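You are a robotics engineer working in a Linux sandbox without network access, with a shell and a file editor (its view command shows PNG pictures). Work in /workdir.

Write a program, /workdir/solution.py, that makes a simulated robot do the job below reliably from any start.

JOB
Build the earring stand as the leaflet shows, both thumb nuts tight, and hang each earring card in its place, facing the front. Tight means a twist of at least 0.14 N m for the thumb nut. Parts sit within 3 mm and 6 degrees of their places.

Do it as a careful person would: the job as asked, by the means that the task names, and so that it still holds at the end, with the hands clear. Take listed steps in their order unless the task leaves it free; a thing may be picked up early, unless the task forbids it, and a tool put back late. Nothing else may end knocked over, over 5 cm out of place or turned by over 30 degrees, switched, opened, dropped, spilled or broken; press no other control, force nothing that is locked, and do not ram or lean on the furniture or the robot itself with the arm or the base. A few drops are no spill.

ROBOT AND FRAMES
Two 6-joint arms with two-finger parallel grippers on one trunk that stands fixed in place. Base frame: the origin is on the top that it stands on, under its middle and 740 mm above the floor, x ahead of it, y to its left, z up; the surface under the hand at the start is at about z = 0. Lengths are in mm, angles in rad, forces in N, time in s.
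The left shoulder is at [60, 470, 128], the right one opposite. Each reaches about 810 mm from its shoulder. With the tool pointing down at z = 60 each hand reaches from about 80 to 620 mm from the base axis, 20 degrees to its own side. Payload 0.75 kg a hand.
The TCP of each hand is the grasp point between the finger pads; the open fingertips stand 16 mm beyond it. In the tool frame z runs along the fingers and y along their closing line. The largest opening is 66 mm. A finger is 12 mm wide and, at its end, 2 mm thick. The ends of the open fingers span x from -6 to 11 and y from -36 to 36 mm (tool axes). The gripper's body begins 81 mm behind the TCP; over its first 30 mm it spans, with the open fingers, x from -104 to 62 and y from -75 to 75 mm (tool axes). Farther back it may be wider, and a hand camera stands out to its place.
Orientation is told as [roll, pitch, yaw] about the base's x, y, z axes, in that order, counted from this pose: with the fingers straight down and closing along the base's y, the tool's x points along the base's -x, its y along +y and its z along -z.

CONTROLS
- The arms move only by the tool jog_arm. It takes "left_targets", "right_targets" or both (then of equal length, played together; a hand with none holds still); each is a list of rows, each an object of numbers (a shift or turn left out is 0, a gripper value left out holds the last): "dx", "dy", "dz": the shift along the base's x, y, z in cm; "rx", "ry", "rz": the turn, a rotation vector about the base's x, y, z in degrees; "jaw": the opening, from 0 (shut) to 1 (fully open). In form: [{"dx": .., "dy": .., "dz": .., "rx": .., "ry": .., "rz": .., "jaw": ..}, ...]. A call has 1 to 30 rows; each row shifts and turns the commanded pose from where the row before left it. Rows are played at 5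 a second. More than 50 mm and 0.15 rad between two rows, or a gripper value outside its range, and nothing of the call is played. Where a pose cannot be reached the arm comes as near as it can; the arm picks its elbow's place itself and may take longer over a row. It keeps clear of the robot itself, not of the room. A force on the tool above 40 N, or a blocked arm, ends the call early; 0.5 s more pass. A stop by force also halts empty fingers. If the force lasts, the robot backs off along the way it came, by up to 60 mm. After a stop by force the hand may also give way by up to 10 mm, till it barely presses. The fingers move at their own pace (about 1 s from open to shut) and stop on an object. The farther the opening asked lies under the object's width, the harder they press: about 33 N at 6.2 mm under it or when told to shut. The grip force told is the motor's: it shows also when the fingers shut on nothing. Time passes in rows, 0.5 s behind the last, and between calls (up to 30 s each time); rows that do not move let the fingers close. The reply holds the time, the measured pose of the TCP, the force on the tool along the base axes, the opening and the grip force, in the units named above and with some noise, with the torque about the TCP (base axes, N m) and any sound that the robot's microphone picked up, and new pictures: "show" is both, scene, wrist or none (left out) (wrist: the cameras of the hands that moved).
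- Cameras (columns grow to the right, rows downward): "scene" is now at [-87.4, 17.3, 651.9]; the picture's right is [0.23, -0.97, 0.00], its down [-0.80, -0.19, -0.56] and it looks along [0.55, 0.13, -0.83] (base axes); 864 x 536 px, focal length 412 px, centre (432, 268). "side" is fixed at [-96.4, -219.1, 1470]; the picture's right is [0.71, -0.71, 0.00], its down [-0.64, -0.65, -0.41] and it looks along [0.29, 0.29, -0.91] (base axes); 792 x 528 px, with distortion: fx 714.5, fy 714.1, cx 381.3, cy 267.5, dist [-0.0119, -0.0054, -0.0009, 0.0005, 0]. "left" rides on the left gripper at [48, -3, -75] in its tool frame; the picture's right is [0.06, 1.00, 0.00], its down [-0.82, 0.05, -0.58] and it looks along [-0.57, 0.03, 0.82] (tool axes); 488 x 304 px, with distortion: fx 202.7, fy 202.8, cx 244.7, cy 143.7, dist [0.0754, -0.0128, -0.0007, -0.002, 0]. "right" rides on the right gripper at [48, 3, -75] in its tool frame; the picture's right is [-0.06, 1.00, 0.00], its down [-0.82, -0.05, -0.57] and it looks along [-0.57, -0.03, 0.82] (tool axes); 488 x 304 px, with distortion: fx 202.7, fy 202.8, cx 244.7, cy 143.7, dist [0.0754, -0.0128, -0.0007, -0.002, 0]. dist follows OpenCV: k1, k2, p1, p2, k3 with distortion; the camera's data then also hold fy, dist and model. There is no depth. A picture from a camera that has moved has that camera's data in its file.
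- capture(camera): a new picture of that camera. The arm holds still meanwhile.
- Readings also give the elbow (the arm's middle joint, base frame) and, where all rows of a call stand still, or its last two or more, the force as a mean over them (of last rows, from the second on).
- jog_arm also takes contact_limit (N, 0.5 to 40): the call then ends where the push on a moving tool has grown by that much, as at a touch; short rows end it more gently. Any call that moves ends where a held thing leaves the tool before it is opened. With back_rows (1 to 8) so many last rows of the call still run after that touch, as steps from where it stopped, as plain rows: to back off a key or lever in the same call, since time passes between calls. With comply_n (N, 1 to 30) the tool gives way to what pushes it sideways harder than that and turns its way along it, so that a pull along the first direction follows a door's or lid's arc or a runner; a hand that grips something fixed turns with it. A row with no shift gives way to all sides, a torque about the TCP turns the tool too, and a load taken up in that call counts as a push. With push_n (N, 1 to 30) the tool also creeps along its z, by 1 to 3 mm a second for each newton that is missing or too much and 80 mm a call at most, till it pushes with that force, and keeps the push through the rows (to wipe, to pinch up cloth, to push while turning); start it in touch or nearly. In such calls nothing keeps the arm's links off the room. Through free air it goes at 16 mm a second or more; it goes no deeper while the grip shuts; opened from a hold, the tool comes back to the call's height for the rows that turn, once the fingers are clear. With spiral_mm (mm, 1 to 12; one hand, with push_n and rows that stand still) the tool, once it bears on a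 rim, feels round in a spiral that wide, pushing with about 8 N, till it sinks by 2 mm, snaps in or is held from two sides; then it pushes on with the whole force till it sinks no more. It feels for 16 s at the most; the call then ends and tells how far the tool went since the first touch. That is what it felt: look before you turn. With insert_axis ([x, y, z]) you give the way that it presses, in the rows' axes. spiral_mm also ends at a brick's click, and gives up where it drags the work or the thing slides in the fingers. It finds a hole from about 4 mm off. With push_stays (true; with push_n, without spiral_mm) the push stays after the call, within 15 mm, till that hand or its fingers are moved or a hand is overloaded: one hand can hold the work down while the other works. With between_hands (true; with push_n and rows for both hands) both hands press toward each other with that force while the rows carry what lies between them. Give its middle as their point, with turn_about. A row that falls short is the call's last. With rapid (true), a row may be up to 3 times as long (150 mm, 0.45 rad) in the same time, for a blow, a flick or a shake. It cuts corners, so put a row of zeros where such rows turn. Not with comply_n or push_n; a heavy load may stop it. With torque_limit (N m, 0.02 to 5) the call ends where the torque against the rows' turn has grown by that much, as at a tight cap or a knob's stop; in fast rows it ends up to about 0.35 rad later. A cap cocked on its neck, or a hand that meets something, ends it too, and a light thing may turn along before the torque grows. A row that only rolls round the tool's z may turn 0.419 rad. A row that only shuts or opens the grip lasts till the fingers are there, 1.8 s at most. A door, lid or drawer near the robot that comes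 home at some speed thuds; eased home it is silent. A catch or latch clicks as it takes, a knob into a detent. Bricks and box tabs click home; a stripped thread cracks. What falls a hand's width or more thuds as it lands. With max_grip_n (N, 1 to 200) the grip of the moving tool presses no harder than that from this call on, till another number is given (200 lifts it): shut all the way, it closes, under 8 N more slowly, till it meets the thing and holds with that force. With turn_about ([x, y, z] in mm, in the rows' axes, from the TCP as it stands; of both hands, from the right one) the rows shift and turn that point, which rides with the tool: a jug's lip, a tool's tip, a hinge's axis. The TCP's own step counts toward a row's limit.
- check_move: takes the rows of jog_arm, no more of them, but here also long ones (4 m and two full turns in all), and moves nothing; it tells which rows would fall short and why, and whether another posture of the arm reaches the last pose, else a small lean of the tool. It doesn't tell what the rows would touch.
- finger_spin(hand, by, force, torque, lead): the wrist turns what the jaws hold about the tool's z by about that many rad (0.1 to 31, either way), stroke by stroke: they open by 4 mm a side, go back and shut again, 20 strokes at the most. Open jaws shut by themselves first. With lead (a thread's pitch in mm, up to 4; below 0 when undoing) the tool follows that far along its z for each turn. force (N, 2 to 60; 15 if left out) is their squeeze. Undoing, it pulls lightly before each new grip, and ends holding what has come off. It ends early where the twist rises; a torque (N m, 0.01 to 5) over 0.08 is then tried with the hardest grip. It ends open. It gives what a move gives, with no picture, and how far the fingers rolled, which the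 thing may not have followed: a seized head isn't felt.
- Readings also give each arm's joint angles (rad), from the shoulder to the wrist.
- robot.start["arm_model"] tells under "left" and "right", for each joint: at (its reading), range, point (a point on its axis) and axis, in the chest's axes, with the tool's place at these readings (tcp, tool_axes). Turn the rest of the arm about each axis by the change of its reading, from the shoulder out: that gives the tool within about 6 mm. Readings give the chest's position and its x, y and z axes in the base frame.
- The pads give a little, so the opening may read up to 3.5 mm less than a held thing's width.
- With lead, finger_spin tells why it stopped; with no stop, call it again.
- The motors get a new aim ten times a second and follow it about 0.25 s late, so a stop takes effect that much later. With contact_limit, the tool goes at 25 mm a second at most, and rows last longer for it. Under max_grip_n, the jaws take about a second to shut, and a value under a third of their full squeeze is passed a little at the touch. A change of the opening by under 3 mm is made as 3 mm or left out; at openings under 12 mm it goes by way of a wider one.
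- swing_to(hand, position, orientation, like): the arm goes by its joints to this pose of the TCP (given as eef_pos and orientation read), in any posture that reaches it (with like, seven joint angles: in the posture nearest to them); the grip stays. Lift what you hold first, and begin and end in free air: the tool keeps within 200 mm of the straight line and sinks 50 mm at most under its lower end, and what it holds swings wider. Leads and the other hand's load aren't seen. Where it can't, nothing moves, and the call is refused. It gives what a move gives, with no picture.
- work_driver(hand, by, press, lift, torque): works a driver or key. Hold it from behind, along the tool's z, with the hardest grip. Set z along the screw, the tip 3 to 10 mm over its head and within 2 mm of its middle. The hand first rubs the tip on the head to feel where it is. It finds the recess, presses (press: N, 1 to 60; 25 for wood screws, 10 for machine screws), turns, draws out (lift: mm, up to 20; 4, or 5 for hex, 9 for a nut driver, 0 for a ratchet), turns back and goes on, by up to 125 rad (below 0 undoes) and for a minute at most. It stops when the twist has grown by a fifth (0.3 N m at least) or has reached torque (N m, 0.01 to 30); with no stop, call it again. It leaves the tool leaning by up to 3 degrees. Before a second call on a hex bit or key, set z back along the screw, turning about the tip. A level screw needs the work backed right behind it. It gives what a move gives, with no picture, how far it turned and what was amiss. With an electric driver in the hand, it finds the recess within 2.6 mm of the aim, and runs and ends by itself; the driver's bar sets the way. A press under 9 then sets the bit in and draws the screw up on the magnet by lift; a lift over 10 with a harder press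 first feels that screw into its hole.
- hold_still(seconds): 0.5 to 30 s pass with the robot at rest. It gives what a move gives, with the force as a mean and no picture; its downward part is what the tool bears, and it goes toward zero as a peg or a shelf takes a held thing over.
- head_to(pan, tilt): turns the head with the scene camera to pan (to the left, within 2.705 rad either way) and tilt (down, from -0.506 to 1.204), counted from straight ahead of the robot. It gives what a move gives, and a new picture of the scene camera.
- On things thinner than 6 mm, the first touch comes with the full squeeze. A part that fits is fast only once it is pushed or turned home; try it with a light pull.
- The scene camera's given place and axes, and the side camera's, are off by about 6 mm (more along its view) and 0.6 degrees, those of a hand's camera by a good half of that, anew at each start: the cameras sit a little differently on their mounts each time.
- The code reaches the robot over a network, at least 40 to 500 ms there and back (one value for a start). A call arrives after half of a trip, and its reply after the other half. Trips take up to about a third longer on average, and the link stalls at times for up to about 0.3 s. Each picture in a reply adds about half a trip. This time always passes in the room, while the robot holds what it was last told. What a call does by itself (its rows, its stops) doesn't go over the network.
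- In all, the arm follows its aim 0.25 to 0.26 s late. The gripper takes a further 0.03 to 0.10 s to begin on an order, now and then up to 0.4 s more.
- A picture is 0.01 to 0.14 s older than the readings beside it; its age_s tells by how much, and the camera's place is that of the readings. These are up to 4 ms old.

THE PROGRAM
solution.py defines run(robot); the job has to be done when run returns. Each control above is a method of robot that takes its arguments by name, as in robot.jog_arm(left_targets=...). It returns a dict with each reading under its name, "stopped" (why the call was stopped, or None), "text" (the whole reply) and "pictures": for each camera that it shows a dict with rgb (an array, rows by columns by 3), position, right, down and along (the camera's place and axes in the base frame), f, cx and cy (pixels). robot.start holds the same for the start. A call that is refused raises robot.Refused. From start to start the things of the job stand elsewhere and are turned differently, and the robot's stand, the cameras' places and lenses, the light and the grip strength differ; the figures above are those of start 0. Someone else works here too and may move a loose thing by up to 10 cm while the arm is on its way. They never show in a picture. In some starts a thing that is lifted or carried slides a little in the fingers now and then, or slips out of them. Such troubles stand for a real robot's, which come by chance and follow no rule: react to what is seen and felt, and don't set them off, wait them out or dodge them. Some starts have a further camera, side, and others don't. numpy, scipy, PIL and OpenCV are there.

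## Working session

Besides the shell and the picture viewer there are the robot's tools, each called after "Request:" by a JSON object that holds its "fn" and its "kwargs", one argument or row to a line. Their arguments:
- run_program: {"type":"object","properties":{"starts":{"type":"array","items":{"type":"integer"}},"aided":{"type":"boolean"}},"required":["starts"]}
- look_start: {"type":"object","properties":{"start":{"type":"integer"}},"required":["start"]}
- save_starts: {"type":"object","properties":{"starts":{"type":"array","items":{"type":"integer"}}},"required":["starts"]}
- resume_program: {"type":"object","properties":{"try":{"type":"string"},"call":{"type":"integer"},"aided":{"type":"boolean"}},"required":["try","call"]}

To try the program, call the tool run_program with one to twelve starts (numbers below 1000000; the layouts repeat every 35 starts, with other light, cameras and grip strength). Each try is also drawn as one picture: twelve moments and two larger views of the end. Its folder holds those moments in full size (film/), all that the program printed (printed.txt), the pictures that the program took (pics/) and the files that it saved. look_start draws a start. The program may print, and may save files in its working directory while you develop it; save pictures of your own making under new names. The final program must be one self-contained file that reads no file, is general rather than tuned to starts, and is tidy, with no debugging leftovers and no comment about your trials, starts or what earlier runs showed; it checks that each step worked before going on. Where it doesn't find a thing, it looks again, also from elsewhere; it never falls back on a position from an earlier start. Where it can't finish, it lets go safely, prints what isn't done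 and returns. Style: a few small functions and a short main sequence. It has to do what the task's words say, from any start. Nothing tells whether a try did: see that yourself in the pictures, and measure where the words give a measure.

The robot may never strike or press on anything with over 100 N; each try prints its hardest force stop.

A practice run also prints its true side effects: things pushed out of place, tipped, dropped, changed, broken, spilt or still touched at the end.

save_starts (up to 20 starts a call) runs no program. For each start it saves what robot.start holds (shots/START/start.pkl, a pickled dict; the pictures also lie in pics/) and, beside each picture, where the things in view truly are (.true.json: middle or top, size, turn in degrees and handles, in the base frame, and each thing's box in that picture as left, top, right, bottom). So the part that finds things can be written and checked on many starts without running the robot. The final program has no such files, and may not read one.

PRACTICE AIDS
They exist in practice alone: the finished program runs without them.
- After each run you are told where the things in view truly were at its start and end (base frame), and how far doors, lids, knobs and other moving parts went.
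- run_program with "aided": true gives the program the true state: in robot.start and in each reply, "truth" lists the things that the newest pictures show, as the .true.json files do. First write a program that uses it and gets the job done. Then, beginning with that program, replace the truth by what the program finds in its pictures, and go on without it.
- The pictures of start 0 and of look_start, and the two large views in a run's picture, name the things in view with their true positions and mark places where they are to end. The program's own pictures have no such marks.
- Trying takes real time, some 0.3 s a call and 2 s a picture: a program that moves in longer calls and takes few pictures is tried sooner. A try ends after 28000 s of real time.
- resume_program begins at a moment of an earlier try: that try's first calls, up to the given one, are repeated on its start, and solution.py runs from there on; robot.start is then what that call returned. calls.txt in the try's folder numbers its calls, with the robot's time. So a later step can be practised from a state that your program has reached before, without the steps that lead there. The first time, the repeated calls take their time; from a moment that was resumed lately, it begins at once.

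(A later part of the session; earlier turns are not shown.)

Request:
{"fn": "run_program", "kwargs": {
  "starts": [140,132,141,142,143,144,145,146,147,148,149,150],
  "aided": false
}}

```text
start 140: the program ran to its end; ended at 1259 s after 629 calls; force stops 0; side effects: none; picture: runs/060_start140/film.png
truly, at the start (base frame, mm): earring stand base middle [346.0, 212.0, 18.0], turned -90.0 degrees; stepped side middle [361.0, 518.0, 84.0], turned -87.0 degrees; stepped side middle [363.0, 478.0, 84.0], turned -87.0 degrees; card rail middle [360.0, 364.0, 32.0], turned 3.0 degrees; card rail middle [359.0, 390.0, 32.0], turned 3.0 degrees; card rail middle [358.0, 416.0, 32.0], turned 3.0 degrees; stall sign middle [357.0, 441.0, 45.0], turned 3.0 degrees; earring card middle [436.0, 3.0, 31.0], turned -93.0 degrees; earring card middle [383.0, 62.0, 31.0], turned -93.0 degrees; earring card middle [489.0, -56.0, 31.0], turned -93.0 degrees; earring card middle [378.0, -50.0, 31.0], turned -93.0 degrees; earring card middle [439.0, 59.0, 31.0], turned -93.0 degrees; earring card middle [492.0, 0.0, 31.0], turned -93.0 degrees; earring card middle [433.0, -53.0, 31.0], turned -93.0 degrees; earring card middle [380.0, 6.0, 31.0], turned -93.0 degrees; earring card middle [495.0, 56.0, 31.0], turned -93.0 degrees
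truly, at the end (base frame, mm): earring stand base middle [348.0, 207.0, 18.0], turned -89.0 degrees; stepped side middle [348.0, 292.0, 84.0], turned -88.0 degrees; stepped side middle [352.0, 122.0, 84.0], turned -88.0 degrees; card rail middle [324.0, 206.0, 74.0], turned 92.0 degrees; card rail middle [362.0, 207.0, 102.0], turned -88.0 degrees; card rail middle [399.0, 208.0, 130.0], turned -88.0 degrees; stall sign middle [426.0, 209.0, 171.0], turned -89.0 degrees; earring card middle [322.0, 260.0, 61.0], turned -88.0 degrees; earring card middle [398.0, 259.0, 117.0], turned -88.0 degrees; earring card middle [325.0, 154.0, 61.0], turned -88.0 degrees; earring card middle [360.0, 260.0, 89.0], turned -88.0 degrees; earring card middle [362.0, 206.0, 89.0], turned -88.0 degrees; earring card middle [363.0, 156.0, 89.0], turned -88.0 degrees; earring card middle [401.0, 155.0, 117.0], turned -88.0 degrees; earring card middle [399.0, 207.0, 117.0], turned -88.0 degrees; earring card middle [323.0, 206.0, 61.0], turned -88.0 degrees

start 132: the program ran to its end; ended at 1286 s after 667 calls; force stops 0; side effects: none; picture: runs/060_start132/film.png
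truly, at the start (base frame, mm): earring stand base middle [215.0, 179.0, 18.0], turned -4.0 degrees; stepped side middle [382.0, 498.0, 84.0], turned -74.0 degrees; stepped side middle [393.0, 459.0, 84.0], turned -74.0 degrees; card rail middle [416.0, 347.0, 32.0], turned 16.0 degrees; card rail middle [409.0, 373.0, 32.0], turned 16.0 degrees; card rail middle [402.0, 398.0, 32.0], turned 16.0 degrees; stall sign middle [395.0, 423.0, 45.0], turned 16.0 degrees; earring card middle [405.0, -16.0, 31.0], turned -92.0 degrees; earring card middle [351.0, 42.0, 31.0], turned -92.0 degrees; earring card middle [459.0, -74.0, 31.0], turned -92.0 degrees; earring card middle [347.0, -70.0, 31.0], turned -92.0 degrees; earring card middle [407.0, 40.0, 31.0], turned -92.0 degrees; earring card middle [461.0, -18.0, 31.0], turned -92.0 degrees; earring card middle [403.0, -72.0, 31.0], turned -92.0 degrees; earring card middle [349.0, -14.0, 31.0], turned -92.0 degrees; earring card middle [463.0, 38.0, 31.0], turned -92.0 degrees
truly, at the end (base frame, mm): earring stand base middle [214.0, 181.0, 18.0], turned -3.0 degrees; stepped side middle [130.0, 187.0, 84.0], turned -3.0 degrees; stepped side middle [299.0, 178.0, 84.0], turned -3.0 degrees; card rail middle [213.0, 156.0, 74.0], turned -3.0 degrees; card rail middle [215.0, 194.0, 102.0], turned -3.0 degrees; card rail middle [217.0, 232.0, 130.0], turned -3.0 degrees; stall sign middle [218.0, 258.0, 171.0], turned -3.0 degrees; earring card middle [161.0, 158.0, 61.0], turned -3.0 degrees; earring card middle [166.0, 234.0, 117.0], turned -3.0 degrees; earring card middle [265.0, 153.0, 61.0], turned -3.0 degrees; earring card middle [164.0, 196.0, 89.0], turned -3.0 degrees; earring card middle [216.0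, 194.0, 89.0], turned -3.0 degrees; earring card middle [266.0, 191.0, 89.0], turned -3.0 degrees; earring card middle [269.0, 229.0, 117.0], turned -3.0 degrees; earring card middle [217.0, 232.0, 117.0], turned -3.0 degrees; earring card middle [213.0, 156.0, 61.0], turned -3.0 degrees
Trouble: a nut is not where it was

start 141: the program ran to its end; ended at 1475 s after 685 calls; force stops 0; side effects: none; picture: runs/060_start141/film.png
truly, at the start (base frame, mm): earring stand base middle [415.0, 194.0, 18.0], turned -87.0 degrees; stepped side middle [405.0, 494.0, 84.0], turned -88.0 degrees; stepped side middle [406.0, 454.0, 84.0], turned -88.0 degrees; card rail middle [403.0, 340.0, 32.0], turned 2.0 degrees; card rail middle [402.0, 366.0, 32.0], turned 2.0 degrees; card rail middle [401.0, 392.0, 32.0], turned 2.0 degrees; stall sign middle [400.0, 418.0, 45.0], turned 2.0 degrees; earring card middle [418.0, -23.0, 31.0], turned -81.0 degrees; earring card middle [354.0, 23.0, 31.0], turned -81.0 degrees; earring card middle [482.0, -70.0, 31.0], turned -81.0 degrees; earring card middle [371.0, -87.0, 31.0], turned -81.0 degrees; earring card middle [409.0, 32.0, 31.0], turned -81.0 degrees; earring card middle [473.0, -15.0, 31.0], turned -81.0 degrees; earring card middle [426.0, -79.0, 31.0], turned -81.0 degrees; earring card middle [362.0, -32.0, 31.0], turned -81.0 degrees; earring card middle [465.0, 40.0, 31.0], turned -81.0 degrees
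truly, at the end (base frame, mm): earring stand base middle [413.0, 195.0, 18.0], turned -88.0 degrees; stepped side middle [412.0, 279.0, 84.0], turned -88.0 degrees; stepped side middle [419.0, 110.0, 84.0], turned -87.0 degrees; card rail middle [389.0, 194.0, 74.0], turned 93.0 degrees; card rail middle [428.0, 195.0, 102.0], turned 92.0 degrees; card rail middle [465.0, 197.0, 130.0], turned -88.0 degrees; stall sign middle [491.0, 198.0, 171.0], turned -88.0 degrees; earring card middle [387.0, 246.0, 61.0], turned -87.0 degrees; earring card middle [462.0, 251.0, 117.0], turned -88.0 degrees; earring card middle [391.0, 142.0, 61.0], turned -87.0 degrees; earring card middle [425.0, 246.0, 89.0], turned -88.0 degrees; earring card middle [427.0, 194.0, 89.0], turned -88.0 degrees; earring card middle [429.0, 143.0, 89.0], turned -88.0 degrees; earring card middle [467.0, 145.0, 117.0], turned -88.0 degrees; earring card middle [465.0, 197.0, 117.0], turned -88.0 degrees; earring card middle [389.0, 193.0, 61.0], turned -87.0 degrees

start 142: the program ran to its end; ended at 1523 s after 707 calls; force stops 0; side effects: none; picture: runs/060_start142/film.png
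truly, at the start (base frame, mm): earring stand base middle [225.0, 195.0, 18.0], turned -177.0 degrees; stepped side middle [381.0, 511.0, 84.0], turned -94.0 degrees; stepped side middle [379.0, 471.0, 84.0], turned -94.0 degrees; card rail middle [364.0, 358.0, 32.0], turned -4.0 degrees; card rail middle [365.0, 384.0, 32.0], turned -4.0 degrees; card rail middle [367.0, 410.0, 32.0], turned -4.0 degrees; stall sign middle [369.0, 435.0, 45.0], turned -4.0 degrees; earring card middle [436.0, 23.0, 31.0], turned -92.0 degrees; earring card middle [381.0, 80.0, 31.0], turned -92.0 degrees; earring card middle [490.0, -35.0, 31.0], turned -92.0 degrees; earring card middle [378.0, -32.0, 31.0], turned -92.0 degrees; earring card middle [437.0, 79.0, 31.0], turned -92.0 degrees; earring card middle [492.0, 21.0, 31.0], turned -92.0 degrees; earring card middle [434.0, -33.0, 31.0], turned -92.0 degrees; earring card middle [380.0, 24.0, 31.0], turned -92.0 degrees; earring card middle [493.0, 77.0, 31.0], turned -92.0 degrees
truly, at the end (base frame, mm): earring stand base middle [223.0, 201.0, 18.0], turned -178.0 degrees; stepped side middle [309.0, 202.0, 84.0], turned -178.0 degrees; stepped side middle [138.0, 195.0, 84.0], turned -178.0 degrees; card rail middle [223.0, 225.0, 74.0], turned 2.0 degrees; card rail middle [224.0, 187.0, 102.0], turned 2.0 degrees; card rail middle [226.0, 149.0, 130.0], turned 2.0 degrees; stall sign middle [226.0, 123.0, 171.0], turned 2.0 degrees; earring card middle [276.0, 228.0, 61.0], turned -178.0 degrees; earring card middle [278.0, 152.0, 117.0], turned -178.0 degrees; earring card middle [170.0, 223.0, 61.0], turned -178.0 degrees; earring card middle [277.0, 190.0, 89.0], turned -178.0 degrees; earring card middle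 [225.0, 187.0, 89.0], turned -178.0 degrees; earring card middle [171.0, 185.0, 89.0], turned -178.0 degrees; earring card middle [174.0, 147.0, 117.0], turned -178.0 degrees; earring card middle [225.0, 149.0, 117.0], turned -178.0 degrees; earring card middle [223.0, 225.0, 61.0], turned -178.0 degrees
Trouble: a nut is not where it was

start 143: the program ran to its end; ended at 1354 s after 665 calls; force stops 0; side effects: none; picture: runs/060_start143/film.png
truly, at the start (base frame, mm): earring stand base middle [398.0, 206.0, 18.0], turned -92.0 degrees; stepped side middle [365.0, 517.0, 84.0], turned -93.0 degrees; stepped side middle [364.0, 477.0, 84.0], turned -93.0 degrees; card rail middle [351.0, 364.0, 32.0], turned -3.0 degrees; card rail middle [352.0, 390.0, 32.0], turned -3.0 degrees; card rail middle [353.0, 416.0, 32.0], turned -3.0 degrees; stall sign middle [354.0, 442.0, 45.0], turned -3.0 degrees; earring card middle [410.0, -17.0, 31.0], turned -82.0 degrees; earring card middle [347.0, 31.0, 31.0], turned -82.0 degrees; earring card middle [473.0, -65.0, 31.0], turned -82.0 degrees; earring card middle [362.0, -80.0, 31.0], turned -82.0 degrees; earring card middle [402.0, 38.0, 31.0], turned -82.0 degrees; earring card middle [465.0, -10.0, 31.0], turned -82.0 degrees; earring card middle [417.0, -73.0, 31.0], turned -82.0 degrees; earring card middle [354.0, -24.0, 31.0], turned -82.0 degrees; earring card middle [458.0, 46.0, 31.0], turned -82.0 degrees
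truly, at the end (base frame, mm): earring stand base middle [388.0, 210.0, 18.0], turned -92.0 degrees; stepped side middle [392.0, 295.0, 84.0], turned -91.0 degrees; stepped side middle [387.0, 124.0, 84.0], turned -91.0 degrees; card rail middle [363.0, 210.0, 74.0], turned -91.0 degrees; card rail middle [401.0, 210.0, 102.0], turned -91.0 degrees; card rail middle [440.0, 209.0, 130.0], turned -91.0 degrees; stall sign middle [465.0, 208.0, 171.0], turned -92.0 degrees; earring card middle [364.0, 263.0, 61.0], turned -91.0 degrees; earring card middle [441.0, 261.0, 117.0], turned -91.0 degrees; earring card middle [362.0, 157.0, 61.0], turned -91.0 degrees; earring card middle [402.0, 261.0, 89.0], turned -91.0 degrees; earring card middle [401.0, 208.0, 89.0], turned -91.0 degrees; earring card middle [400.0, 158.0, 89.0], turned -91.0 degrees; earring card middle [438.0, 155.0, 117.0], turned -91.0 degrees; earring card middle [439.0, 208.0, 117.0], turned -91.0 degrees; earring card middle [363.0, 211.0, 61.0], turned -91.0 degrees

start 144: the program ran to its end; ended at 1271 s after 649 calls; force stops 0; side effects: none; picture: runs/060_start144/film.png
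truly, at the start (base frame, mm): earring stand base middle [404.0, 213.0, 18.0], turned -92.0 degrees; stepped side middle [361.0, 515.0, 84.0], turned -89.0 degrees; stepped side middle [361.0, 475.0, 84.0], turned -89.0 degrees; card rail middle [355.0, 361.0, 32.0], turned 1.0 degrees; card rail middle [355.0, 387.0, 32.0], turned 1.0 degrees; card rail middle [354.0, 413.0, 32.0], turned 1.0 degrees; stall sign middle [354.0, 439.0, 45.0], turned 1.0 degrees; earring card middle [435.0, -20.0, 31.0], turned -93.0 degrees; earring card middle [382.0, 39.0, 31.0], turned -93.0 degrees; earring card middle [489.0, -78.0, 31.0], turned -93.0 degrees; earring card middle [377.0, -73.0, 31.0], turned -93.0 degrees; earring card middle [438.0, 36.0, 31.0], turned -93.0 degrees; earring card middle [491.0, -22.0, 31.0], turned -93.0 degrees; earring card middle [433.0, -76.0, 31.0], turned -93.0 degrees; earring card middle [379.0, -17.0, 31.0], turned -93.0 degrees; earring card middle [494.0, 34.0, 31.0], turned -93.0 degrees
truly, at the end (base frame, mm): earring stand base middle [395.0, 212.0, 18.0], turned -89.0 degrees; stepped side middle [394.0, 297.0, 84.0], turned -88.0 degrees; stepped side middle [399.0, 127.0, 84.0], turned -89.0 degrees; card rail middle [371.0, 211.0, 74.0], turned -88.0 degrees; card rail middle [409.0, 212.0, 102.0], turned -88.0 degrees; card rail middle [447.0, 214.0, 130.0], turned -88.0 degrees; stall sign middle [473.0, 214.0, 171.0], turned -88.0 degrees; earring card middle [369.0, 263.0, 61.0], turned -88.0 degrees; earring card middle [445.0, 264.0, 117.0], turned -88.0 degrees; earring card middle [372.0, 160.0, 61.0], turned -88.0 degrees; earring card middle [407.0, 264.0, 89.0], turned -88.0 degrees; earring card middle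 [408.0, 212.0, 89.0], turned -88.0 degrees; earring card middle [410.0, 160.0, 89.0], turned -88.0 degrees; earring card middle [448.0, 162.0, 117.0], turned -88.0 degrees; earring card middle [447.0, 214.0, 117.0], turned -88.0 degrees; earring card middle [371.0, 209.0, 61.0], turned -88.0 degrees

start 145: the program ran to its end; ended at 1398 s after 650 calls; force stops 0; side effects: none; picture: runs/060_start145/film.png
truly, at the start (base frame, mm): earring stand base middle [319.0, 207.0, 18.0], turned -3.0 degrees; stepped side middle [367.0, 522.0, 84.0], turned -92.0 degrees; stepped side middle [366.0, 482.0, 84.0], turned -92.0 degrees; card rail middle [353.0, 369.0, 32.0], turned -2.0 degrees; card rail middle [354.0, 395.0, 32.0], turned -2.0 degrees; card rail middle [355.0, 421.0, 32.0], turned -2.0 degrees; stall sign middle [356.0, 446.0, 45.0], turned -2.0 degrees; earring card middle [418.0, -41.0, 31.0], turned -87.0 degrees; earring card middle [359.0, 12.0, 31.0], turned -87.0 degrees; earring card middle [476.0, -94.0, 31.0], turned -87.0 degrees; earring card middle [365.0, -100.0, 31.0], turned -87.0 degrees; earring card middle [415.0, 15.0, 31.0], turned -87.0 degrees; earring card middle [474.0, -38.0, 31.0], turned -87.0 degrees; earring card middle [420.0, -97.0, 31.0], turned -87.0 degrees; earring card middle [362.0, -44.0, 31.0], turned -87.0 degrees; earring card middle [471.0, 18.0, 31.0], turned -87.0 degrees
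truly, at the end (base frame, mm): earring stand base middle [328.0, 207.0, 18.0], turned -2.0 degrees; stepped side middle [243.0, 211.0, 84.0], turned -1.0 degrees; stepped side middle [413.0, 206.0, 84.0], turned -1.0 degrees; card rail middle [327.0, 182.0, 74.0], turned 179.0 degrees; card rail middle [329.0, 221.0, 102.0], turned -1.0 degrees; card rail middle [330.0, 258.0, 130.0], turned -1.0 degrees; stall sign middle [330.0, 284.0, 171.0], turned -1.0 degrees; earring card middle [275.0, 183.0, 61.0], turned -1.0 degrees; earring card middle [278.0, 259.0, 117.0], turned -1.0 degrees; earring card middle [381.0, 181.0, 61.0], turned -1.0 degrees; earring card middle [276.0, 222.0, 89.0], turned -1.0 degrees; earring card middle [329.0, 220.0, 89.0], turned -1.0 degrees; earring card middle [380.0, 219.0, 89.0], turned -1.0 degrees; earring card middle [382.0, 257.0, 117.0], turned -1.0 degrees; earring card middle [329.0, 258.0, 117.0], turned -1.0 degrees; earring card middle [327.0, 182.0, 61.0], turned -1.0 degrees

start 146: the program ran to its end; ended at 1206 s after 658 calls; force stops 0; side effects: none; picture: runs/060_start146/film.png
truly, at the start (base frame, mm): earring stand base middle [371.0, 186.0, 18.0], turned 4.0 degrees; stepped side middle [301.0, 486.0, 84.0], turned -99.0 degrees; stepped side middle [294.0, 447.0, 84.0], turned -99.0 degrees; card rail middle [268.0, 335.0, 32.0], turned -9.0 degrees; card rail middle [272.0, 361.0, 32.0], turned -9.0 degrees; card rail middle [276.0, 387.0, 32.0], turned -9.0 degrees; stall sign middle [280.0, 412.0, 45.0], turned -9.0 degrees; earring card middle [431.0, -12.0, 31.0], turned -92.0 degrees; earring card middle [377.0, 46.0, 31.0], turned -92.0 degrees; earring card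 middle [484.0, -71.0, 31.0], turned -92.0 degrees; earring card middle [372.0, -66.0, 31.0], turned -92.0 degrees; earring card middle [433.0, 43.0, 31.0], turned -92.0 degrees; earring card middle [487.0, -15.0, 31.0], turned -92.0 degrees; earring card middle [428.0, -68.0, 31.0], turned -92.0 degrees; earring card middle [375.0, -10.0, 31.0], turned -92.0 degrees; earring card middle [489.0, 41.0, 31.0], turned -92.0 degrees
truly, at the end (base frame, mm): earring stand base middle [372.0, 193.0, 18.0], turned 5.0 degrees; stepped side middle [287.0, 187.0, 84.0], turned 5.0 degrees; stepped side middle [457.0, 202.0, 84.0], turned 5.0 degrees; card rail middle [375.0, 169.0, 74.0], turned -175.0 degrees; card rail middle [371.0, 207.0, 102.0], turned 5.0 degrees; card rail middle [368.0, 245.0, 130.0], turned 5.0 degrees; stall sign middle [365.0, 270.0, 171.0], turned 5.0 degrees; earring card middle [323.0, 164.0, 61.0], turned 5.0 degrees; earring card middle [317.0, 240.0, 117.0], turned 5.0 degrees; earring card middle [427.0, 173.0, 61.0], turned 5.0 degrees; earring card middle [319.0, 202.0, 89.0], turned 5.0 degrees; earring card middle [372.0, 206.0, 89.0], turned 5.0 degrees; earring card middle [423.0, 211.0, 89.0], turned 5.0 degrees; earring card middle [419.0, 249.0, 117.0], turned 5.0 degrees; earring card middle [367.0, 244.0, 117.0], turned 5.0 degrees; earring card middle [375.0, 169.0, 61.0], turned 5.0 degrees

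start 147: the program ran to its end; ended at 1280 s after 627 calls; force stops 0; side effects: none; picture: runs/060_start147/film.png
truly, at the start (base frame, mm): earring stand base middle [387.0, 196.0, 18.0], turned -87.0 degrees; stepped side middle [389.0, 507.0, 84.0], turned -86.0 degrees; stepped side middle [392.0, 467.0, 84.0], turned -86.0 degrees; card rail middle [391.0, 353.0, 32.0], turned 4.0 degrees; card rail middle [390.0, 379.0, 32.0], turned 4.0 degrees; card rail middle [388.0, 405.0, 32.0], turned 4.0 degrees; stall sign middle [386.0, 431.0, 45.0], turned 4.0 degrees; earring card middle [432.0, -20.0, 31.0], turned -87.0 degrees; earring card middle [373.0, 33.0, 31.0], turned -87.0 degrees; earring card middle [491.0, -73.0, 31.0], turned -87.0 degrees; earring card middle [379.0, -79.0, 31.0], turned -87.0 degrees; earring card middle [429.0, 36.0, 31.0], turned -87.0 degrees; earring card middle [488.0, -17.0, 31.0], turned -87.0 degrees; earring card middle [435.0, -76.0, 31.0], turned -87.0 degrees; earring card middle [376.0, -23.0, 31.0], turned -87.0 degrees; earring card middle [485.0, 39.0, 31.0], turned -87.0 degrees
truly, at the end (base frame, mm): earring stand base middle [383.0, 197.0, 18.0], turned -86.0 degrees; stepped side middle [379.0, 281.0, 84.0], turned -85.0 degrees; stepped side middle [391.0, 112.0, 84.0], turned -86.0 degrees; card rail middle [359.0, 194.0, 74.0], turned -86.0 degrees; card rail middle [397.0, 197.0, 102.0], turned -86.0 degrees; card rail middle [435.0, 200.0, 130.0], turned -86.0 degrees; stall sign middle [460.0, 202.0, 171.0], turned -86.0 degrees; earring card middle [355.0, 246.0, 61.0], turned -86.0 degrees; earring card middle [430.0, 253.0, 117.0], turned -86.0 degrees; earring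 card middle [363.0, 142.0, 61.0], turned -86.0 degrees; earring card middle [392.0, 252.0, 89.0], turned -86.0 degrees; earring card middle [396.0, 197.0, 89.0], turned -86.0 degrees; earring card middle [400.0, 146.0, 89.0], turned -86.0 degrees; earring card middle [438.0, 147.0, 117.0], turned -86.0 degrees; earring card middle [434.0, 200.0, 117.0], turned -86.0 degrees; earring card middle [359.0, 195.0, 61.0], turned -86.0 degrees

start 148: the program ran to its end; ended at 1417 s after 686 calls; force stops 0; side effects: none; picture: runs/060_start148/film.png
truly, at the start (base frame, mm): earring stand base middle [341.0, 206.0, 18.0], turned -11.0 degrees; stepped side middle [423.0, 513.0, 84.0], turned -98.0 degrees; stepped side middle [417.0, 474.0, 84.0], turned -98.0 degrees; card rail middle [395.0, 362.0, 32.0], turned -8.0 degrees; card rail middle [398.0, 388.0, 32.0], turned -8.0 degrees; card rail middle [401.0, 413.0, 32.0], turned -8.0 degrees; stall sign middle [405.0, 439.0, 45.0], turned -8.0 degrees; earring card middle [414.0, -40.0, 31.0], turned -88.0 degrees; earring card middle [356.0, 14.0, 31.0], turned -88.0 degrees; earring card middle [472.0, -94.0, 31.0], turned -88.0 degrees; earring card middle [360.0, -98.0, 31.0], turned -88.0 degrees; earring card middle [412.0, 16.0, 31.0], turned -88.0 degrees; earring card middle [470.0, -38.0, 31.0], turned -88.0 degrees; earring card middle [416.0, -96.0, 31.0], turned -88.0 degrees; earring card middle [358.0, -42.0, 31.0], turned -88.0 degrees; earring card middle [468.0, 18.0, 31.0], turned -88.0 degrees
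truly, at the end (base frame, mm): earring stand base middle [346.0, 204.0, 18.0], turned -10.0 degrees; stepped side middle [263.0, 220.0, 84.0], turned -10.0 degrees; stepped side middle [430.0, 191.0, 84.0], turned -10.0 degrees; card rail middle [342.0, 180.0, 74.0], turned -10.0 degrees; card rail middle [349.0, 217.0, 102.0], turned -10.0 degrees; card rail middle [355.0, 255.0, 130.0], turned -10.0 degrees; stall sign middle [359.0, 280.0, 171.0], turned -10.0 degrees; earring card middle [290.0, 188.0, 61.0], turned -10.0 degrees; earring card middle [303.0, 263.0, 117.0], turned -10.0 degrees; earring card middle [392.0, 171.0, 61.0], turned -10.0 degrees; earring card middle [296.0, 226.0, 89.0], turned -10.0 degrees; earring card middle [347.0, 217.0, 89.0], turned -10.0 degrees; earring card middle [399.0, 208.0, 89.0], turned -10.0 degrees; earring card middle [405.0, 246.0, 117.0], turned -10.0 degrees; earring card middle [356.0, 254.0, 117.0], turned -10.0 degrees; earring card middle [343.0, 179.0, 61.0], turned -10.0 degrees

start 149: the program ran to its end; ended at 1195 s after 638 calls; force stops 0; side effects: none; picture: runs/060_start149/film.png
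truly, at the start (base frame, mm): earring stand base middle [375.0, 185.0, 18.0], turned -89.0 degrees; stepped side middle [416.0, 496.0, 84.0], turned -92.0 degrees; stepped side middle [414.0, 456.0, 84.0], turned -92.0 degrees; card rail middle [403.0, 342.0, 32.0], turned -2.0 degrees; card rail middle [404.0, 368.0, 32.0], turned -2.0 degrees; card rail middle [405.0, 394.0, 32.0], turned -2.0 degrees; stall sign middle [405.0, 420.0, 45.0], turned -2.0 degrees; earring card middle [434.0, -33.0, 31.0], turned -85.0 degrees; earring card middle [374.0, 18.0, 31.0], turned -85.0 degrees; earring card middle [494.0, -85.0, 31.0], turned -85.0 degrees; earring card middle [383.0, -94.0, 31.0], turned -85.0 degrees; earring card middle [429.0, 22.0, 31.0], turned -85.0 degrees; earring card middle [490.0, -29.0, 31.0], turned -85.0 degrees; earring card middle [439.0, -89.0, 31.0], turned -85.0 degrees; earring card middle [378.0, -38.0, 31.0], turned -85.0 degrees; earring card middle [485.0, 27.0, 31.0], turned -85.0 degrees
truly, at the end (base frame, mm): earring stand base middle [375.0, 181.0, 18.0], turned -88.0 degrees; stepped side middle [375.0, 266.0, 84.0], turned -88.0 degrees; stepped side middle [379.0, 96.0, 84.0], turned -88.0 degrees; card rail middle [351.0, 180.0, 74.0], turned 92.0 degrees; card rail middle [389.0, 181.0, 102.0], turned -89.0 degrees; card rail middle [427.0, 183.0, 130.0], turned -88.0 degrees; stall sign middle [453.0, 183.0, 171.0], turned -89.0 degrees; earring card middle [350.0, 233.0, 61.0], turned -88.0 degrees; earring card middle [426.0, 234.0, 117.0], turned -88.0 degrees; earring card middle [352.0, 128.0, 61.0], turned -88.0 degrees; earring card middle [387.0, 235.0, 89.0], turned -89.0 degrees; earring card middle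 [389.0, 181.0, 89.0], turned -89.0 degrees; earring card middle [390.0, 130.0, 89.0], turned -89.0 degrees; earring card middle [428.0, 129.0, 117.0], turned -88.0 degrees; earring card middle [427.0, 181.0, 117.0], turned -88.0 degrees; earring card middle [351.0, 179.0, 61.0], turned -88.0 degrees

start 150: the program ran to its end; ended at 1296 s after 634 calls; force stops 0; side effects: none; picture: runs/060_start150/film.png
truly, at the start (base frame, mm): earring stand base middle [353.0, 189.0, 18.0], turned -169.0 degrees; stepped side middle [287.0, 510.0, 84.0], turned -83.0 degrees; stepped side middle [292.0, 470.0, 84.0], turned -83.0 degrees; card rail middle [299.0, 356.0, 32.0], turned 7.0 degrees; card rail middle [296.0, 382.0, 32.0], turned 7.0 degrees; card rail middle [292.0, 407.0, 32.0], turned 7.0 degrees; stall sign middle [289.0, 433.0, 45.0], turned 7.0 degrees; earring card middle [411.0, -39.0, 31.0], turned -96.0 degrees; earring card middle [361.0, 22.0, 31.0], turned -96.0 degrees; earring card middle [461.0, -100.0, 31.0], turned -96.0 degrees; earring card middle [350.0, -89.0, 31.0], turned -96.0 degrees; earring card middle [416.0, 17.0, 31.0], turned -96.0 degrees; earring card middle [467.0, -44.0, 31.0], turned -96.0 degrees; earring card middle [405.0, -95.0, 31.0], turned -96.0 degrees; earring card middle [355.0, -33.0, 31.0], turned -96.0 degrees; earring card middle [472.0, 11.0, 31.0], turned -96.0 degrees
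truly, at the end (base frame, mm): earring stand base middle [348.0, 189.0, 18.0], turned -167.0 degrees; stepped side middle [432.0, 206.0, 84.0], turned -167.0 degrees; stepped side middle [266.0, 168.0, 84.0], turned -167.0 degrees; card rail middle [343.0, 213.0, 74.0], turned 13.0 degrees; card rail middle [351.0, 176.0, 102.0], turned 13.0 degrees; card rail middle [360.0, 139.0, 130.0], turned 13.0 degrees; stall sign middle [366.0, 113.0, 171.0], turned 13.0 degrees; earring card middle [393.0, 224.0, 61.0], turned -167.0 degrees; earring card middle [412.0, 151.0, 117.0], turned -167.0 degrees; earring card middle [290.0, 201.0, 61.0], turned -167.0 degrees; earring card middle [403.0, 188.0, 89.0], turned -167.0 degrees; earring card middle [351.0, 176.0, 89.0], turned -167.0 degrees; earring card middle [301.0, 164.0, 89.0], turned -167.0 degrees; earring card middle [308.0, 127.0, 117.0], turned -167.0 degrees; earring card middle [359.0, 139.0, 117.0], turned -167.0 degrees; earring card middle [342.0, 213.0, 61.0], turned -167.0 degrees
```

```bash
cd /workdir; cat meas.py; python3 meas.py <<'EOF'
140 348 207 -89 348 292 352 122 324 206 362 207 399 208 426 209 322 260 398 259 325 154 360 260 362 206 363 156 401 155 399 207 323 206
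132 214 181 -3 130 187 299 178 213 156 215 194 217 232 218 258 161 158 166 234 265 153 164 196 216 194 266 191 269 229 217 232 213 156
141 413 195 -88 412 279 419 110 389 194 428 195 465 197 491 198 387 246 462 251 391 142 425 246 427 194 429 143 467 145 465 197 389 193
142 223 201 -178 309 202 138 195 223 225 224 187 226 149 226 123 276 228 278 152 170 223 277 190 225 187 171 185 174 147 225 149 223 225
143 388 210 -92 392 295 387 124 363 210 401 210 440 209 465 208 364 263 441 261 362 157 402 261 401 208 400 158 438 155 439 208 363 211
144 395 212 -89 394 297 399 127 371 211 409 212 447 214 473 214 369 263 445 264 372 160 407 264 408 212 410 160 448 162 447 214 371 209
145 328 207 -2 243 211 413 206 327 182 329 221 330 258 330 284 275 183 278 259 381 181 276 222 329 220 380 219 382 257 329 258 327 182
146 372 193 5 287 187 457 202 375 169 371 207 368 245 365 270 323 164 317 240 427 173 319 202 372 206 423 211 419 249 367 244 375 169
147 383 197 -86 379 281 391 112 359 194 397 197 435 200 460 202 355 246 430 253 363 142 392 252 396 197 400 146 438 147 434 200 359 195
148 346 204 -10 263 220 430 191 342 180 349 217 355 255 359 280 290 188 303 263 392 171 296 226 347 217 399 208 405 246 356 254 343 179
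149 375 181 -88 375 266 379 96 351 180 389 181 427 183 453 183 350 233 426 234 352 128 387 235 389 181 390 130 428 129 427 181 351 179
150 348 189 -167 432 206 266 168 343 213 351 176 360 139 366 113 393 224 412 151 290 201 403 188 351 176 301 164 308 127 359 139 342 213
EOF
for s in 140 132 141 142 143 144 145 146 147 148 149 150; do echo "$s: $(cat runs/060_start$s/printed.txt | tr '\n' '|' | cut -c1-200)"; done
```

```text
"end positions copied from the tool's reply: base x y yaw | 2 sides | 3 rails | sign | 9 cards (x y each)"
import sys,numpy as np
SE=[(85,2),(-85,2)];RA=[(0,-24),(0,14),(0,52)];SI=[(0,78)];CA=[(x,y) for x in (-52,0,52) for y in (-24,14,52)]
for l in sys.stdin:
    if not l.strip(): continue
    v=np.array(l.split(),float);s,b,yaw=int(v[0]),v[1:3],v[3];p=v[4:].reshape(-1,2)-b;best=None
    for d in np.arange(-0.5,0.51,0.1):
        a=np.radians(yaw+d);q=p@np.array([[np.cos(a),-np.sin(a)],[np.sin(a),np.cos(a)]])
        e=lambda Q,S:np.linalg.norm(Q[:,None]-np.array(S)[None],axis=2)
        r=[e(q[:2],SE),e(q[2:5],RA),e(q[5:6],SI),e(q[6:],CA)]
        c=sum((x.min(1)**2).sum() for x in r[:3])
        if best is None or c<best[0]: best=(c,[x.min(1).max() for x in r],r[3].argmin(1))
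    print(s,'side %.1f rail %.1f sign %.1f card %.1f'%tuple(best[1]),best[2])
140 side 0.1 rail 1.0 sign 0.1 card 1.8 [0 2 6 1 4 7 8 5 3]
132 side 1.0 rail 1.1 sign 0.9 card 2.1 [0 2 6 1 4 7 8 5 3]
141 side 1.1 rail 1.2 sign 0.1 card 2.1 [0 2 6 1 4 7 8 5 3]
142 side 1.1 rail 1.0 sign 0.3 card 2.2 [0 2 6 1 4 7 8 5 3]
143 side 1.2 rail 1.2 sign 1.0 card 1.9 [0 2 6 1 4 7 8 5 3]
144 side 0.8 rail 0.6 sign 0.0 card 2.4 [0 2 6 1 4 7 8 5 3]
145 side 0.5 rail 1.1 sign 1.0 card 1.8 [0 2 6 1 4 7 8 5 3]
146 side 0.6 rail 0.9 sign 0.7 card 1.5 [0 2 6 1 4 7 8 5 3]
147 side 1.0 rail 1.4 sign 0.9 card 2.6 [0 2 6 1 4 7 8 5 3]
148 side 0.6 rail 1.0 sign 0.9 card 1.7 [0 2 6 1 4 7 8 5 3]
149 side 0.2 rail 0.6 sign 0.0 card 1.8 [0 2 6 1 4 7 8 5 3]
150 side 0.7 rail 0.7 sign 0.5 card 2.0 [0 2 6 1 4 7 8 5 3]
140: 
132: Trouble: a nut is not where it was|
141: 
142: Trouble: a nut is not where it was|
143: 
144: 
145: 
146: 
147: 
148: 
149: 
150: 
```

View /workdir/runs/060_start150/film.png

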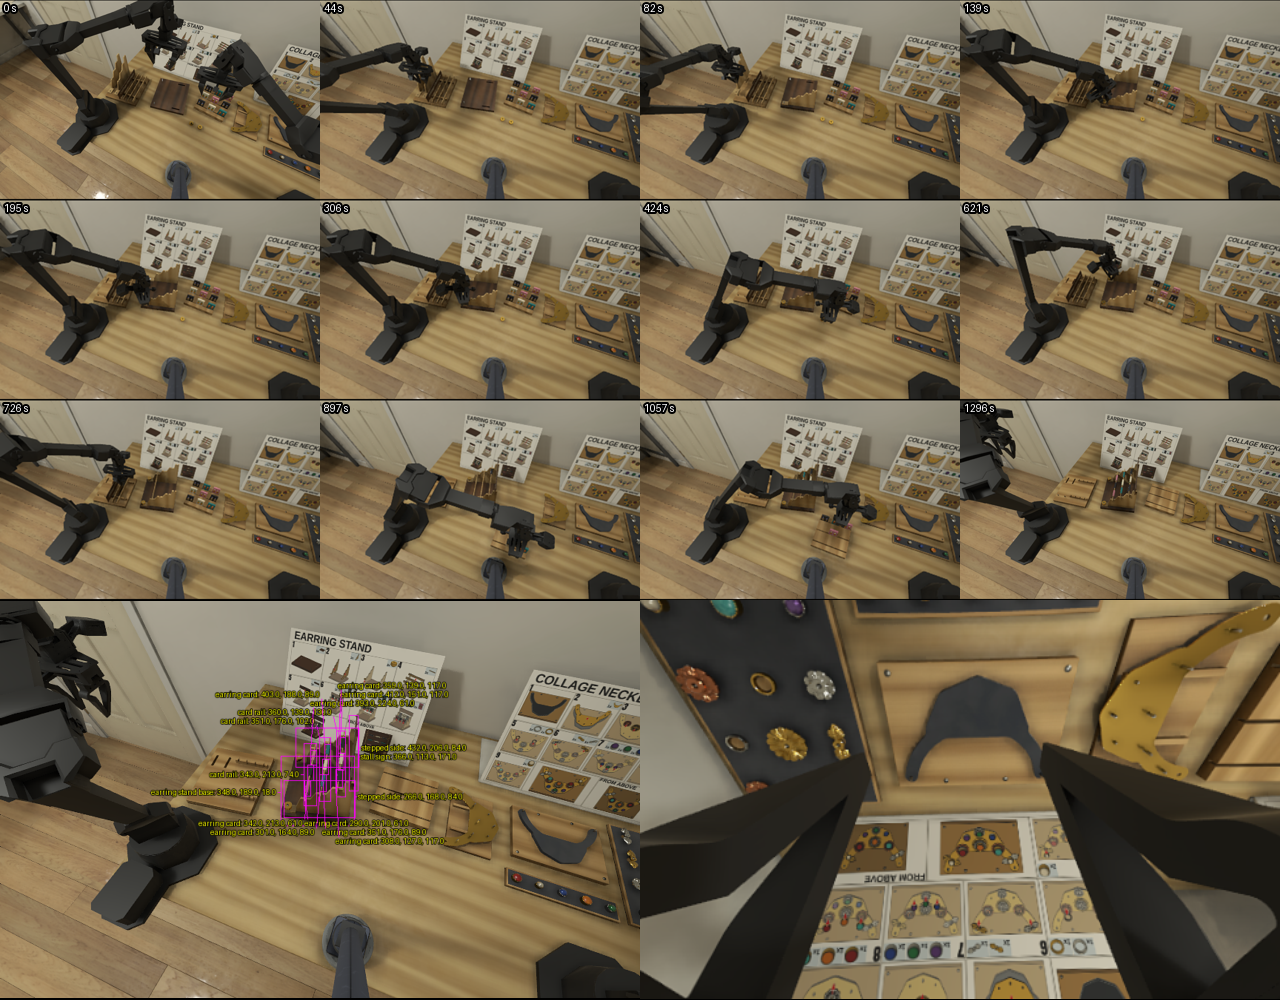

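```bash
cd /workdir; cat sol.sh; ls *.py | tr '\n' ' '; echo; cat src/g_survey.py; sed -n '/^class Cell/,$p' src/f_cell.py | head -120
```

```text
#!/bin/bash
# sol.sh "args of main" [module]
cat > /workdir/solution.py <<X
import sys; sys.path.insert(0,'/workdir')
from ${2:-devcell} import main
def run(robot): main(robot$1)
X
batch.py build.py cal0.py cal1.py cal2.py cal3.py cal4.py cal5.py cal6.py carderr.py cardset.py cardtr.py dev.py devcell.py devrun.py drops.py dropset.py dropview.py exlib.py exp.py exp40.py exp49.py exp52.py exp_pull.py exp_resign.py exp_slide.py exp_tilt.py exp_vise.py fr1.py fr2.py fr3.py fr4.py fr5.py fr6.py gather.py geo.py judge.py lay.py lg.py lifts.py meas.py mkgt.py mock.py mont.py names.py nutset.py ov.py pic.py pv.py sheet.py simlay.py slides.py solution.py solution_041.py solution_047.py solution_051.py solution_057.py solution_059.py solution_060.py sub.py sv.py t1.py t10.py t11.py t12.py t13.py t14.py t15.py t16.py t17.py t18.py t19.py t2.py t20.py t21.py t22.py t3.py t30.py t31.py t32.py t33.py t34.py t35.py t4.py t40.py t41.py t42.py t5.py t50.py t51.py t52.py t6.py t60.py t61.py t62.py t63.py t7.py t70.py t71.py t72.py t73.py t74.py t75.py t8.py t80.py t81.py t82.py t83.py t84.py t85.py t86.py t87.py t88.py t89.py t9.py t90.py t91.py t92.py t93.py t94.py t95.py t96.py tilth.py tilts.py tr.py trayerr.py zoom.py zt.py 
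# ---------------------------------------------------------------- finding things

TRAY_ROWS = [("black", "cream", "teal"), ("cream", "pink", "black"), ("black", "teal", "pink")]
RACK_SLOTS = [pose((x, -8, 22), (0, 0, 90)) for x in (36, 62, 88, 114)]  # the last is nearest to the stand
ASIDE, PARKED = (200, 640, 270), (330, -450, 240)  # where the left and the right hand are out of the way
MIDAIR = (300, 300, 300)  # where the left hand waits while the right one moves


def tray_slot(column, row):
    return pose((56 * (column - 1), 56 * (row - 1), 6), (-4, 0, 0)) @ pose((0, 3.15, 48.4))


def list_parts(cell):
    cell.add("base", BASE, "stand")
    cell.add("rack", RACK, "rack")
    cell.add("tray", TRAY, "tray")
    for x in (0, -40):
        cell.add("side", SIDE, "rack", pose((x, -2, 16)))
    for slot in RACK_SLOTS[:0:-1]:
        cell.add("rail", RAIL, "rack", slot)
    cell.add("sign", SIGN, "rack", RACK_SLOTS[0])
    for row, colours in enumerate(TRAY_ROWS):
        for column, colour in enumerate(colours):
            cell.add(colour, CARDS[colour], "tray", tray_slot(column, row))


def clear_view(arm, position):
    """Takes a hand up and out of the head camera's way."""
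    arm.follow(arm.paced([arm.q - (0, 0.15, 0, 0, -0.15, 0), arm.posture(pose(position) @ DOWN)], 38), jaw=66)


def head_view(cell, pan):
    reply = cell.robot.head_to(pan=pan, tilt=0.98)
    cell.arm.read(reply)
    return View(reply["pictures"]["scene"])


def shape_of(cell, frame):
    return sum((part.shape.at(part.at) for part in cell.parts if part.frame == frame), Shape())


def seen_from(cell, view, but=None):
    return [(part.shape, inv(view.pose) @ cell.where(part)) for part in cell.parts
            if part.frame != but and part.frame in ("table", *cell.world.origins)]


def looking_at(point, distance, azimuth, elevation, aside=15):
    """The tool's pose from which the hand camera sees a point, so many degrees aside from the fingers' direction."""
    ray = pose(rpy=(0, elevation, azimuth))[:3, 0]
    tool = pose(rpy=(0, elevation + aside - 90, azimuth)) @ DOWN
    return pose(point - ray * distance - tool[:3, :3] @ CAMERA[:3, 3]) @ tool


def spot(cell, frame, centre):
    """Finds the stand, the rack or the tray with the head camera, turning the head and seeking wider if need be."""
    for pan, reach in ((0.35, 190), (0.1, 260), (0.6, 260)):
        view = head_view(cell, pan)
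        m = find(view, shape_of(cell, frame), pose(centre), reach, range(0, 360, 20), seen_from(cell, view, frame))
        if m is not None:
            return cell.world.put(frame, m, 8, 1.5)
    raise Trouble(f"the {frame} is not to be seen")


def overlook(cell):
    """Looks over the stand from three sides, which also shows the errors of the arm's readings."""
    empty = not cell.held()
    for azimuth, jaw in ((0, 66), (50, 35), (-70, 66)):
        view = looking_at(cell.world.where("stand")[:3, 3], 250, azimuth, 72)
        cell.travel(*cell.cleared([view], 66), jaw=jaw if empty else None)
        cell.look(*["tool"] * empty, *World.FLAT)


def look_round(cell):
    """Takes the hand out of the way and looks whether the stand, the rack or the tray has been moved."""
    cell.travel(pose((260, 480, 320) if cell.held() else ASIDE) @ DOWN)
    view = head_view(cell, 0.35)
    for frame in World.FLAT:
        known = cell.world.where(frame)
        m = find(view, shape_of(cell, frame), known, 130, range(-40, 41, 20), seen_from(cell, view, frame))
        if m is not None and norm(to_vec(inv(known) @ m) / (22, 22, 99, 1, 1, 0.1)) > 1:
            cell.world.put(frame, m, 8, 1.5)
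            cell.travel(*cell.cleared([looking_at(m[:3, 3], 250, np.degrees(cell.arm.bearing(m[:3, 3])), 65)]))
            cell.look(frame)
    overlook(cell)


def survey(cell):
    list_parts(cell)
    clear_view(cell.right, PARKED)
    clear_view(cell.arm, ASIDE)
    for frame, centre in (("stand", (320, 200, 0)), ("rack", (350, 470, 0)), ("tray", (400, 0, 0))):
        spot(cell, frame, centre)
    view = head_view(cell, 0.35)
    others = seen_from(cell, view)
    maps = edge_maps(view, others)
    for m in candidates(view, maps, NUT_FAR, pose((270, 60, 0)), 180, [0])[:2]:
        cell.add("nut", NUT, "table", m)
    m = candidates(view, maps, LEAFLET, pose((500, 200, 0), (0, 0, -90)), 130, [0])[0]
    fit = Fit(view, LEAFLET, inv(view.pose) @ m, spread((10, 15, 2), (5, 0.3, 3)), others)
    cell.add("leaflet", LEAFLET, "table", view.pose @ fit.pose)
    cell.world.put("vise", VISE, 0, 0)
    cell.add("vise", WRIST, "vise")
    note_vise(cell)
    overlook(cell)
class Cell:
    """The left arm, which does the work, its camera, the right arm and all the parts."""

    def __init__(self, robot):
        self.robot, self.arm, self.right = robot, Arm(robot, "left"), Arm(robot, "right")
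        self.world, self.parts, self.view, self.tray_trail = World(self.arm), [], None, []

    def add(self, *part):
        self.parts.append(Part(*part))
        return self.parts[-1]

    def named(self, name):
        return [part for part in self.parts if part.name == name]

    def where(self, part):
        return self.world.where(part.frame) @ part.at

    def middle(self, part):
        return place(self.where(part), part.shape.middle)

    def within(self, part, frame):
        return inv(self.world.where(frame)) @ self.where(part)

    def hand_over(self, part, frame):
        part.at, part.frame = self.within(part, frame), frame

    def bodies(self, parts):
        frames = {frame: self.world.seen(frame) for frame in {part.frame for part in parts}}
        return [(fingers(self.arm.width), self.world.seen("tool"))] + [(p.shape, frames[p.frame] @ p.at) for p in parts]

    def look(self, *frames):
        """Takes a hand picture and refines the places of these frames."""
        self.view = View(self.robot.capture(camera="left")["pictures"]["left"])
        self.world.forget_play()
        for frame in frames:
            self.observe(frame)

    def picture(self):
        """The last hand picture, with the camera's place as it is now known."""
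        self.view.pose = self.world.where("camera")
        return self.view

    def observe(self, frame, slack=0, least=0.45):
        """Refines a frame's place from the last picture, seeking also farther off; tells how well it was seen."""
        world, before, results = self.world, (self.world.x, self.world.cov), []
        if frame == "tool":
            return world.observe(self.picture(), frame, fingers(self.arm.width, RUBBER), [], least)
        firm = [part for part in self.parts if part.frame == frame and (part.firm or frame == "stray")]
        shape = sum((part.shape.at(part.at) for part in firm), Shape())
        others = self.bodies([part for part in self.parts if part not in firm])
        for mm, toll in ((slack, 0), (4, 0.03), (10, 0.06)):
            world.x, world.cov = (array.copy() for array in before)
            world.loosen(frame, mm, mm * 0.4)
            share = world.observe(self.picture(), frame, shape, others, least + toll)
            results.append((share - toll, world.x, world.cov))
        share, world.x, world.cov = max(results, key=mark_of)
        return share

    def track(self, frame):
        """Takes a hand picture in which this frame has to be found."""
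        self.look()
        if self.observe(frame, 1.5, 0.38) < 0.38:
            raise Trouble(f"the {frame} is not where it was")

    def seize(self, part, width, slack=1.5, force=200):
        """Shuts the fingers on a part that is this thick; if the right hand holds it, that lets go."""
        opened = self.arm.width
        self.arm.grip(0, force)
        if abs(self.arm.width - width) > slack:
            self.arm.grip(opened)
            raise Trouble(f"the {part} is not between the fingers")
        if self.right.width < 10:
            self.right.grip(40)
        part.taken_from, part.askew = (part.frame, part.at), False
        self.hand_over(part, "tool")

    def rock_free(self, pivot, turn):
        """Draws the held part out of a slot in which it can bind, along a pivot's z axis and rocking about it."""
        hand = inv(pivot) @ self.world.where()
        rocked = [pivot @ pose((0, 0, 2 * k), np.array(turn) * (-1) ** k) @ hand for k in range(1, 9)]
        self.go(*rocked, speed=2, pressing=True)
        self.go(pivot @ raised(hand, 22), speed=6)

    def release(self, part, width, frame, at):
        self.arm.grip(width)
        part.frame, part.at = frame, at

    def locate(self, part, cov, least=0.45, guesses=()):
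        """Refines a part's pose within its frame from the last picture; if it fits badly, further guesses are tried."""
        frame, others = self.world.seen(part.frame), self.bodies([p for p in self.parts if p is not part])
        best = Fit(self.picture(), part.shape, frame @ part.at, cov, others)
        for guess in guesses if best.share < 0.55 else ():
            fit = Fit(self.view, part.shape, frame @ guess, cov, others)
            best = fit if fit.share > max(best.share + 0.04, 0.48) else best
        if best.share >= least:
            part.at = inv(frame) @ best.pose
        return best.share >= least

    def locate_held(self, part, least=0.4, swivel=21):
        """A held part can slide and swivel between the pads."""
        slips = [inv(TIP) @ pose((0, 0, out), (0, turn, 0)) @ TIP @ part.at
                 for turn in sorted(range(-swivel, swivel + 1, 7), key=abs) for out in (0, 5)[:1 + (abs(turn) < 25)]]
        return self.locate(part, moved(spread((2, 0.4, 2), (1, 2.5, 0.7)), inv(part.at) @ inv(TIP)), least, slips[1:])

    def straight(self, target, end):
        """Poses along the straight way from the arm's goal to a target with the joint angles end."""
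        start, here = self.arm.goal, self.world.tool_at(self.arm.goal)[:3, 3]
        count = int(max(norm(target[:3, 3] - here) / 20, abs(end - start).max() / 0.2)) + 1
        poses = []
        for share in np.linspace(0, 1, count + 1):
            poses.append(self.world.tool_at(start + share * (end - start)))
            poses[-1][:3, 3] = here + share * (target[:3, 3] - here)
        return poses

    def leaning(self, tool):
        """The pose itself or, where it is out of reach, with the fingers leant outward; and its joint angles."""
        tips = tool @ inv(TIP)
        axis = unit(np.cross(tips[:3, 3] - self.arm.shoulder, (0, 0, 1)))
        for lean in np.radians(np.arange(0, 40, 3)):
            leant = from_vec(np.r_[0, 0, 0, axis * lean]) @ tips
```

```bash
cd /workdir; cat src/e_world.py; head -5 runs/059_start140/calls.txt; grep -n "left the tool\|stopped" runs/059_start140/calls.txt | head -5; grep -n "left the tool\|stopped" runs/059_start132/calls.txt | head -5
```

```text
# ---------------------------------------------------------------- where things are

class World:
    """A Kalman filter over the errors of the arm's readings, the hand camera's mount and the places of
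    the frames that hold the parts. Every fit in a hand picture refines all of them."""

    OFFSET, FLEX, SHIFT, MOUNT, PLAY = slice(0, 6), slice(6, 8), slice(8, 11), slice(11, 17), slice(17, 26)
    FLAT = ("stand", "rack", "tray")  # these lie on the table; the right hand and a stray part may be turned any way
    FRAMES = {name: slice(26 + 6 * k, 32 + 6 * k) for k, name in enumerate(FLAT + ("vise", "stray"))}
    PLAY_SIZE = np.r_[np.radians([0.1, 0.1, 0.15, 0.4, 0.3, 0.2]), 0.5, 0.5, 0.7]

    def __init__(self, arm):
        self.arm, self.x, self.seen_at, self.origins = arm, np.zeros(56), arm.q, {}
        self.cov = np.diag(np.r_[np.radians([1.5, 1.5, 2, 2, 3, 3, 0.5, 0.5]), [2] * 3, [3] * 3,
                                 np.radians([0.5] * 3), self.PLAY_SIZE, [0] * 30] ** 2)

    def put(self, name, m, mm, deg):
        s = self.FRAMES[name]
        self.origins[name] = raised(upright(m), -m[2, 3]) if name in self.FLAT else m
        self.x[s], self.cov[s], self.cov[:, s] = 0, 0, 0
        self.cov[s, s] = spread((mm, mm, 0), (0, 0, deg)) if name in self.FLAT else spread(mm, deg)

    def loosen(self, name, mm, deg):
        """Allows for a frame having slid and turned on the level."""
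        s, m = self.FRAMES[name], self.origins[name]
        self.cov[s, s] += moved(spread((mm, mm, 0), (0, 0, deg)), inv(m) @ pose(m[:3, 3]))

    def error(self, q, x):
        flex = np.r_[0, x[self.FLEX] * (np.sin(q[1]), np.sin(q[1] + q[2]) - 1), 0, 0, 0]
        return x[self.OFFSET] + x[self.PLAY][:6] + flex

    def shift(self, x):
        return pose(x[self.SHIFT] + x[self.PLAY][6:])

    def tool_at(self, q, x=None):
        x = self.x if x is None else x
        return self.shift(x) @ self.arm.chain(q + self.error(q, x))[0]

    def joints(self, tool):
        """What the joints read when the tool truly is at this pose."""
        q = self.arm.posture(inv(self.shift(self.x)) @ tool)
        q -= self.error(q - self.error(q, self.x), self.x)
        if q[2] < 0.36 or (q[:5] < self.arm.range[:5, 0]).any() or (q[:5] > self.arm.range[:5, 1] - 0.02).any():
            raise Trouble("a pose is out of the arm's reach")
        return np.r_[q[:5], wrap(q[5])]

    def where(self, name="tool", x=None):
        x = self.x if x is None else x
        if name == "table":
            return np.eye(4)
        if name in self.FRAMES:
            return self.origins[name] @ from_vec(x[self.FRAMES[name]])
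        tool = self.tool_at(self.arm.q, x)
        return tool if name == "tool" else tool @ from_vec(x[self.MOUNT]) @ CAMERA

    def seen(self, name, x=None):
        return inv(self.where("camera", x)) @ self.where(name, x)

    def forget_play(self):
        keep = np.ones(len(self.x))
        keep[self.PLAY] = 0.97 * np.exp(-abs(self.arm.q - self.seen_at).max() / 0.4)
        self.x, self.cov, self.seen_at = self.x * keep, self.cov * np.outer(keep, keep), self.arm.q
        self.cov[self.PLAY, self.PLAY] += np.diag((1 - keep[self.PLAY] ** 2) * self.PLAY_SIZE ** 2)

    def doubt(self, name):
        guess = self.seen(name)
        h = np.array([to_vec(inv(guess) @ self.seen(name, self.x + d)) for d in np.eye(len(self.x)) * 1e-5]).T * 1e5
        return guess, h, h @ self.cov @ h.T + spread(0.1, 0.04)

    def observe(self, view, name, shape, others, least):
        guess, h, cov = self.doubt(name)
        fit = Fit(view, shape, guess, cov, others)
        if fit.share >= least:
            gain = self.cov @ h.T @ inv(cov)
            self.x = self.x + gain @ to_vec(inv(guess) @ fit.pose)
            self.cov = self.cov - gain @ (cov - fit.cov) @ gain.T
        return fit.share


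1 1.8 s jog_arm
2 6.1 s jog_arm
3 7.5 s head_to
4 11.7 s head_to
5 15.6 s head_to
```

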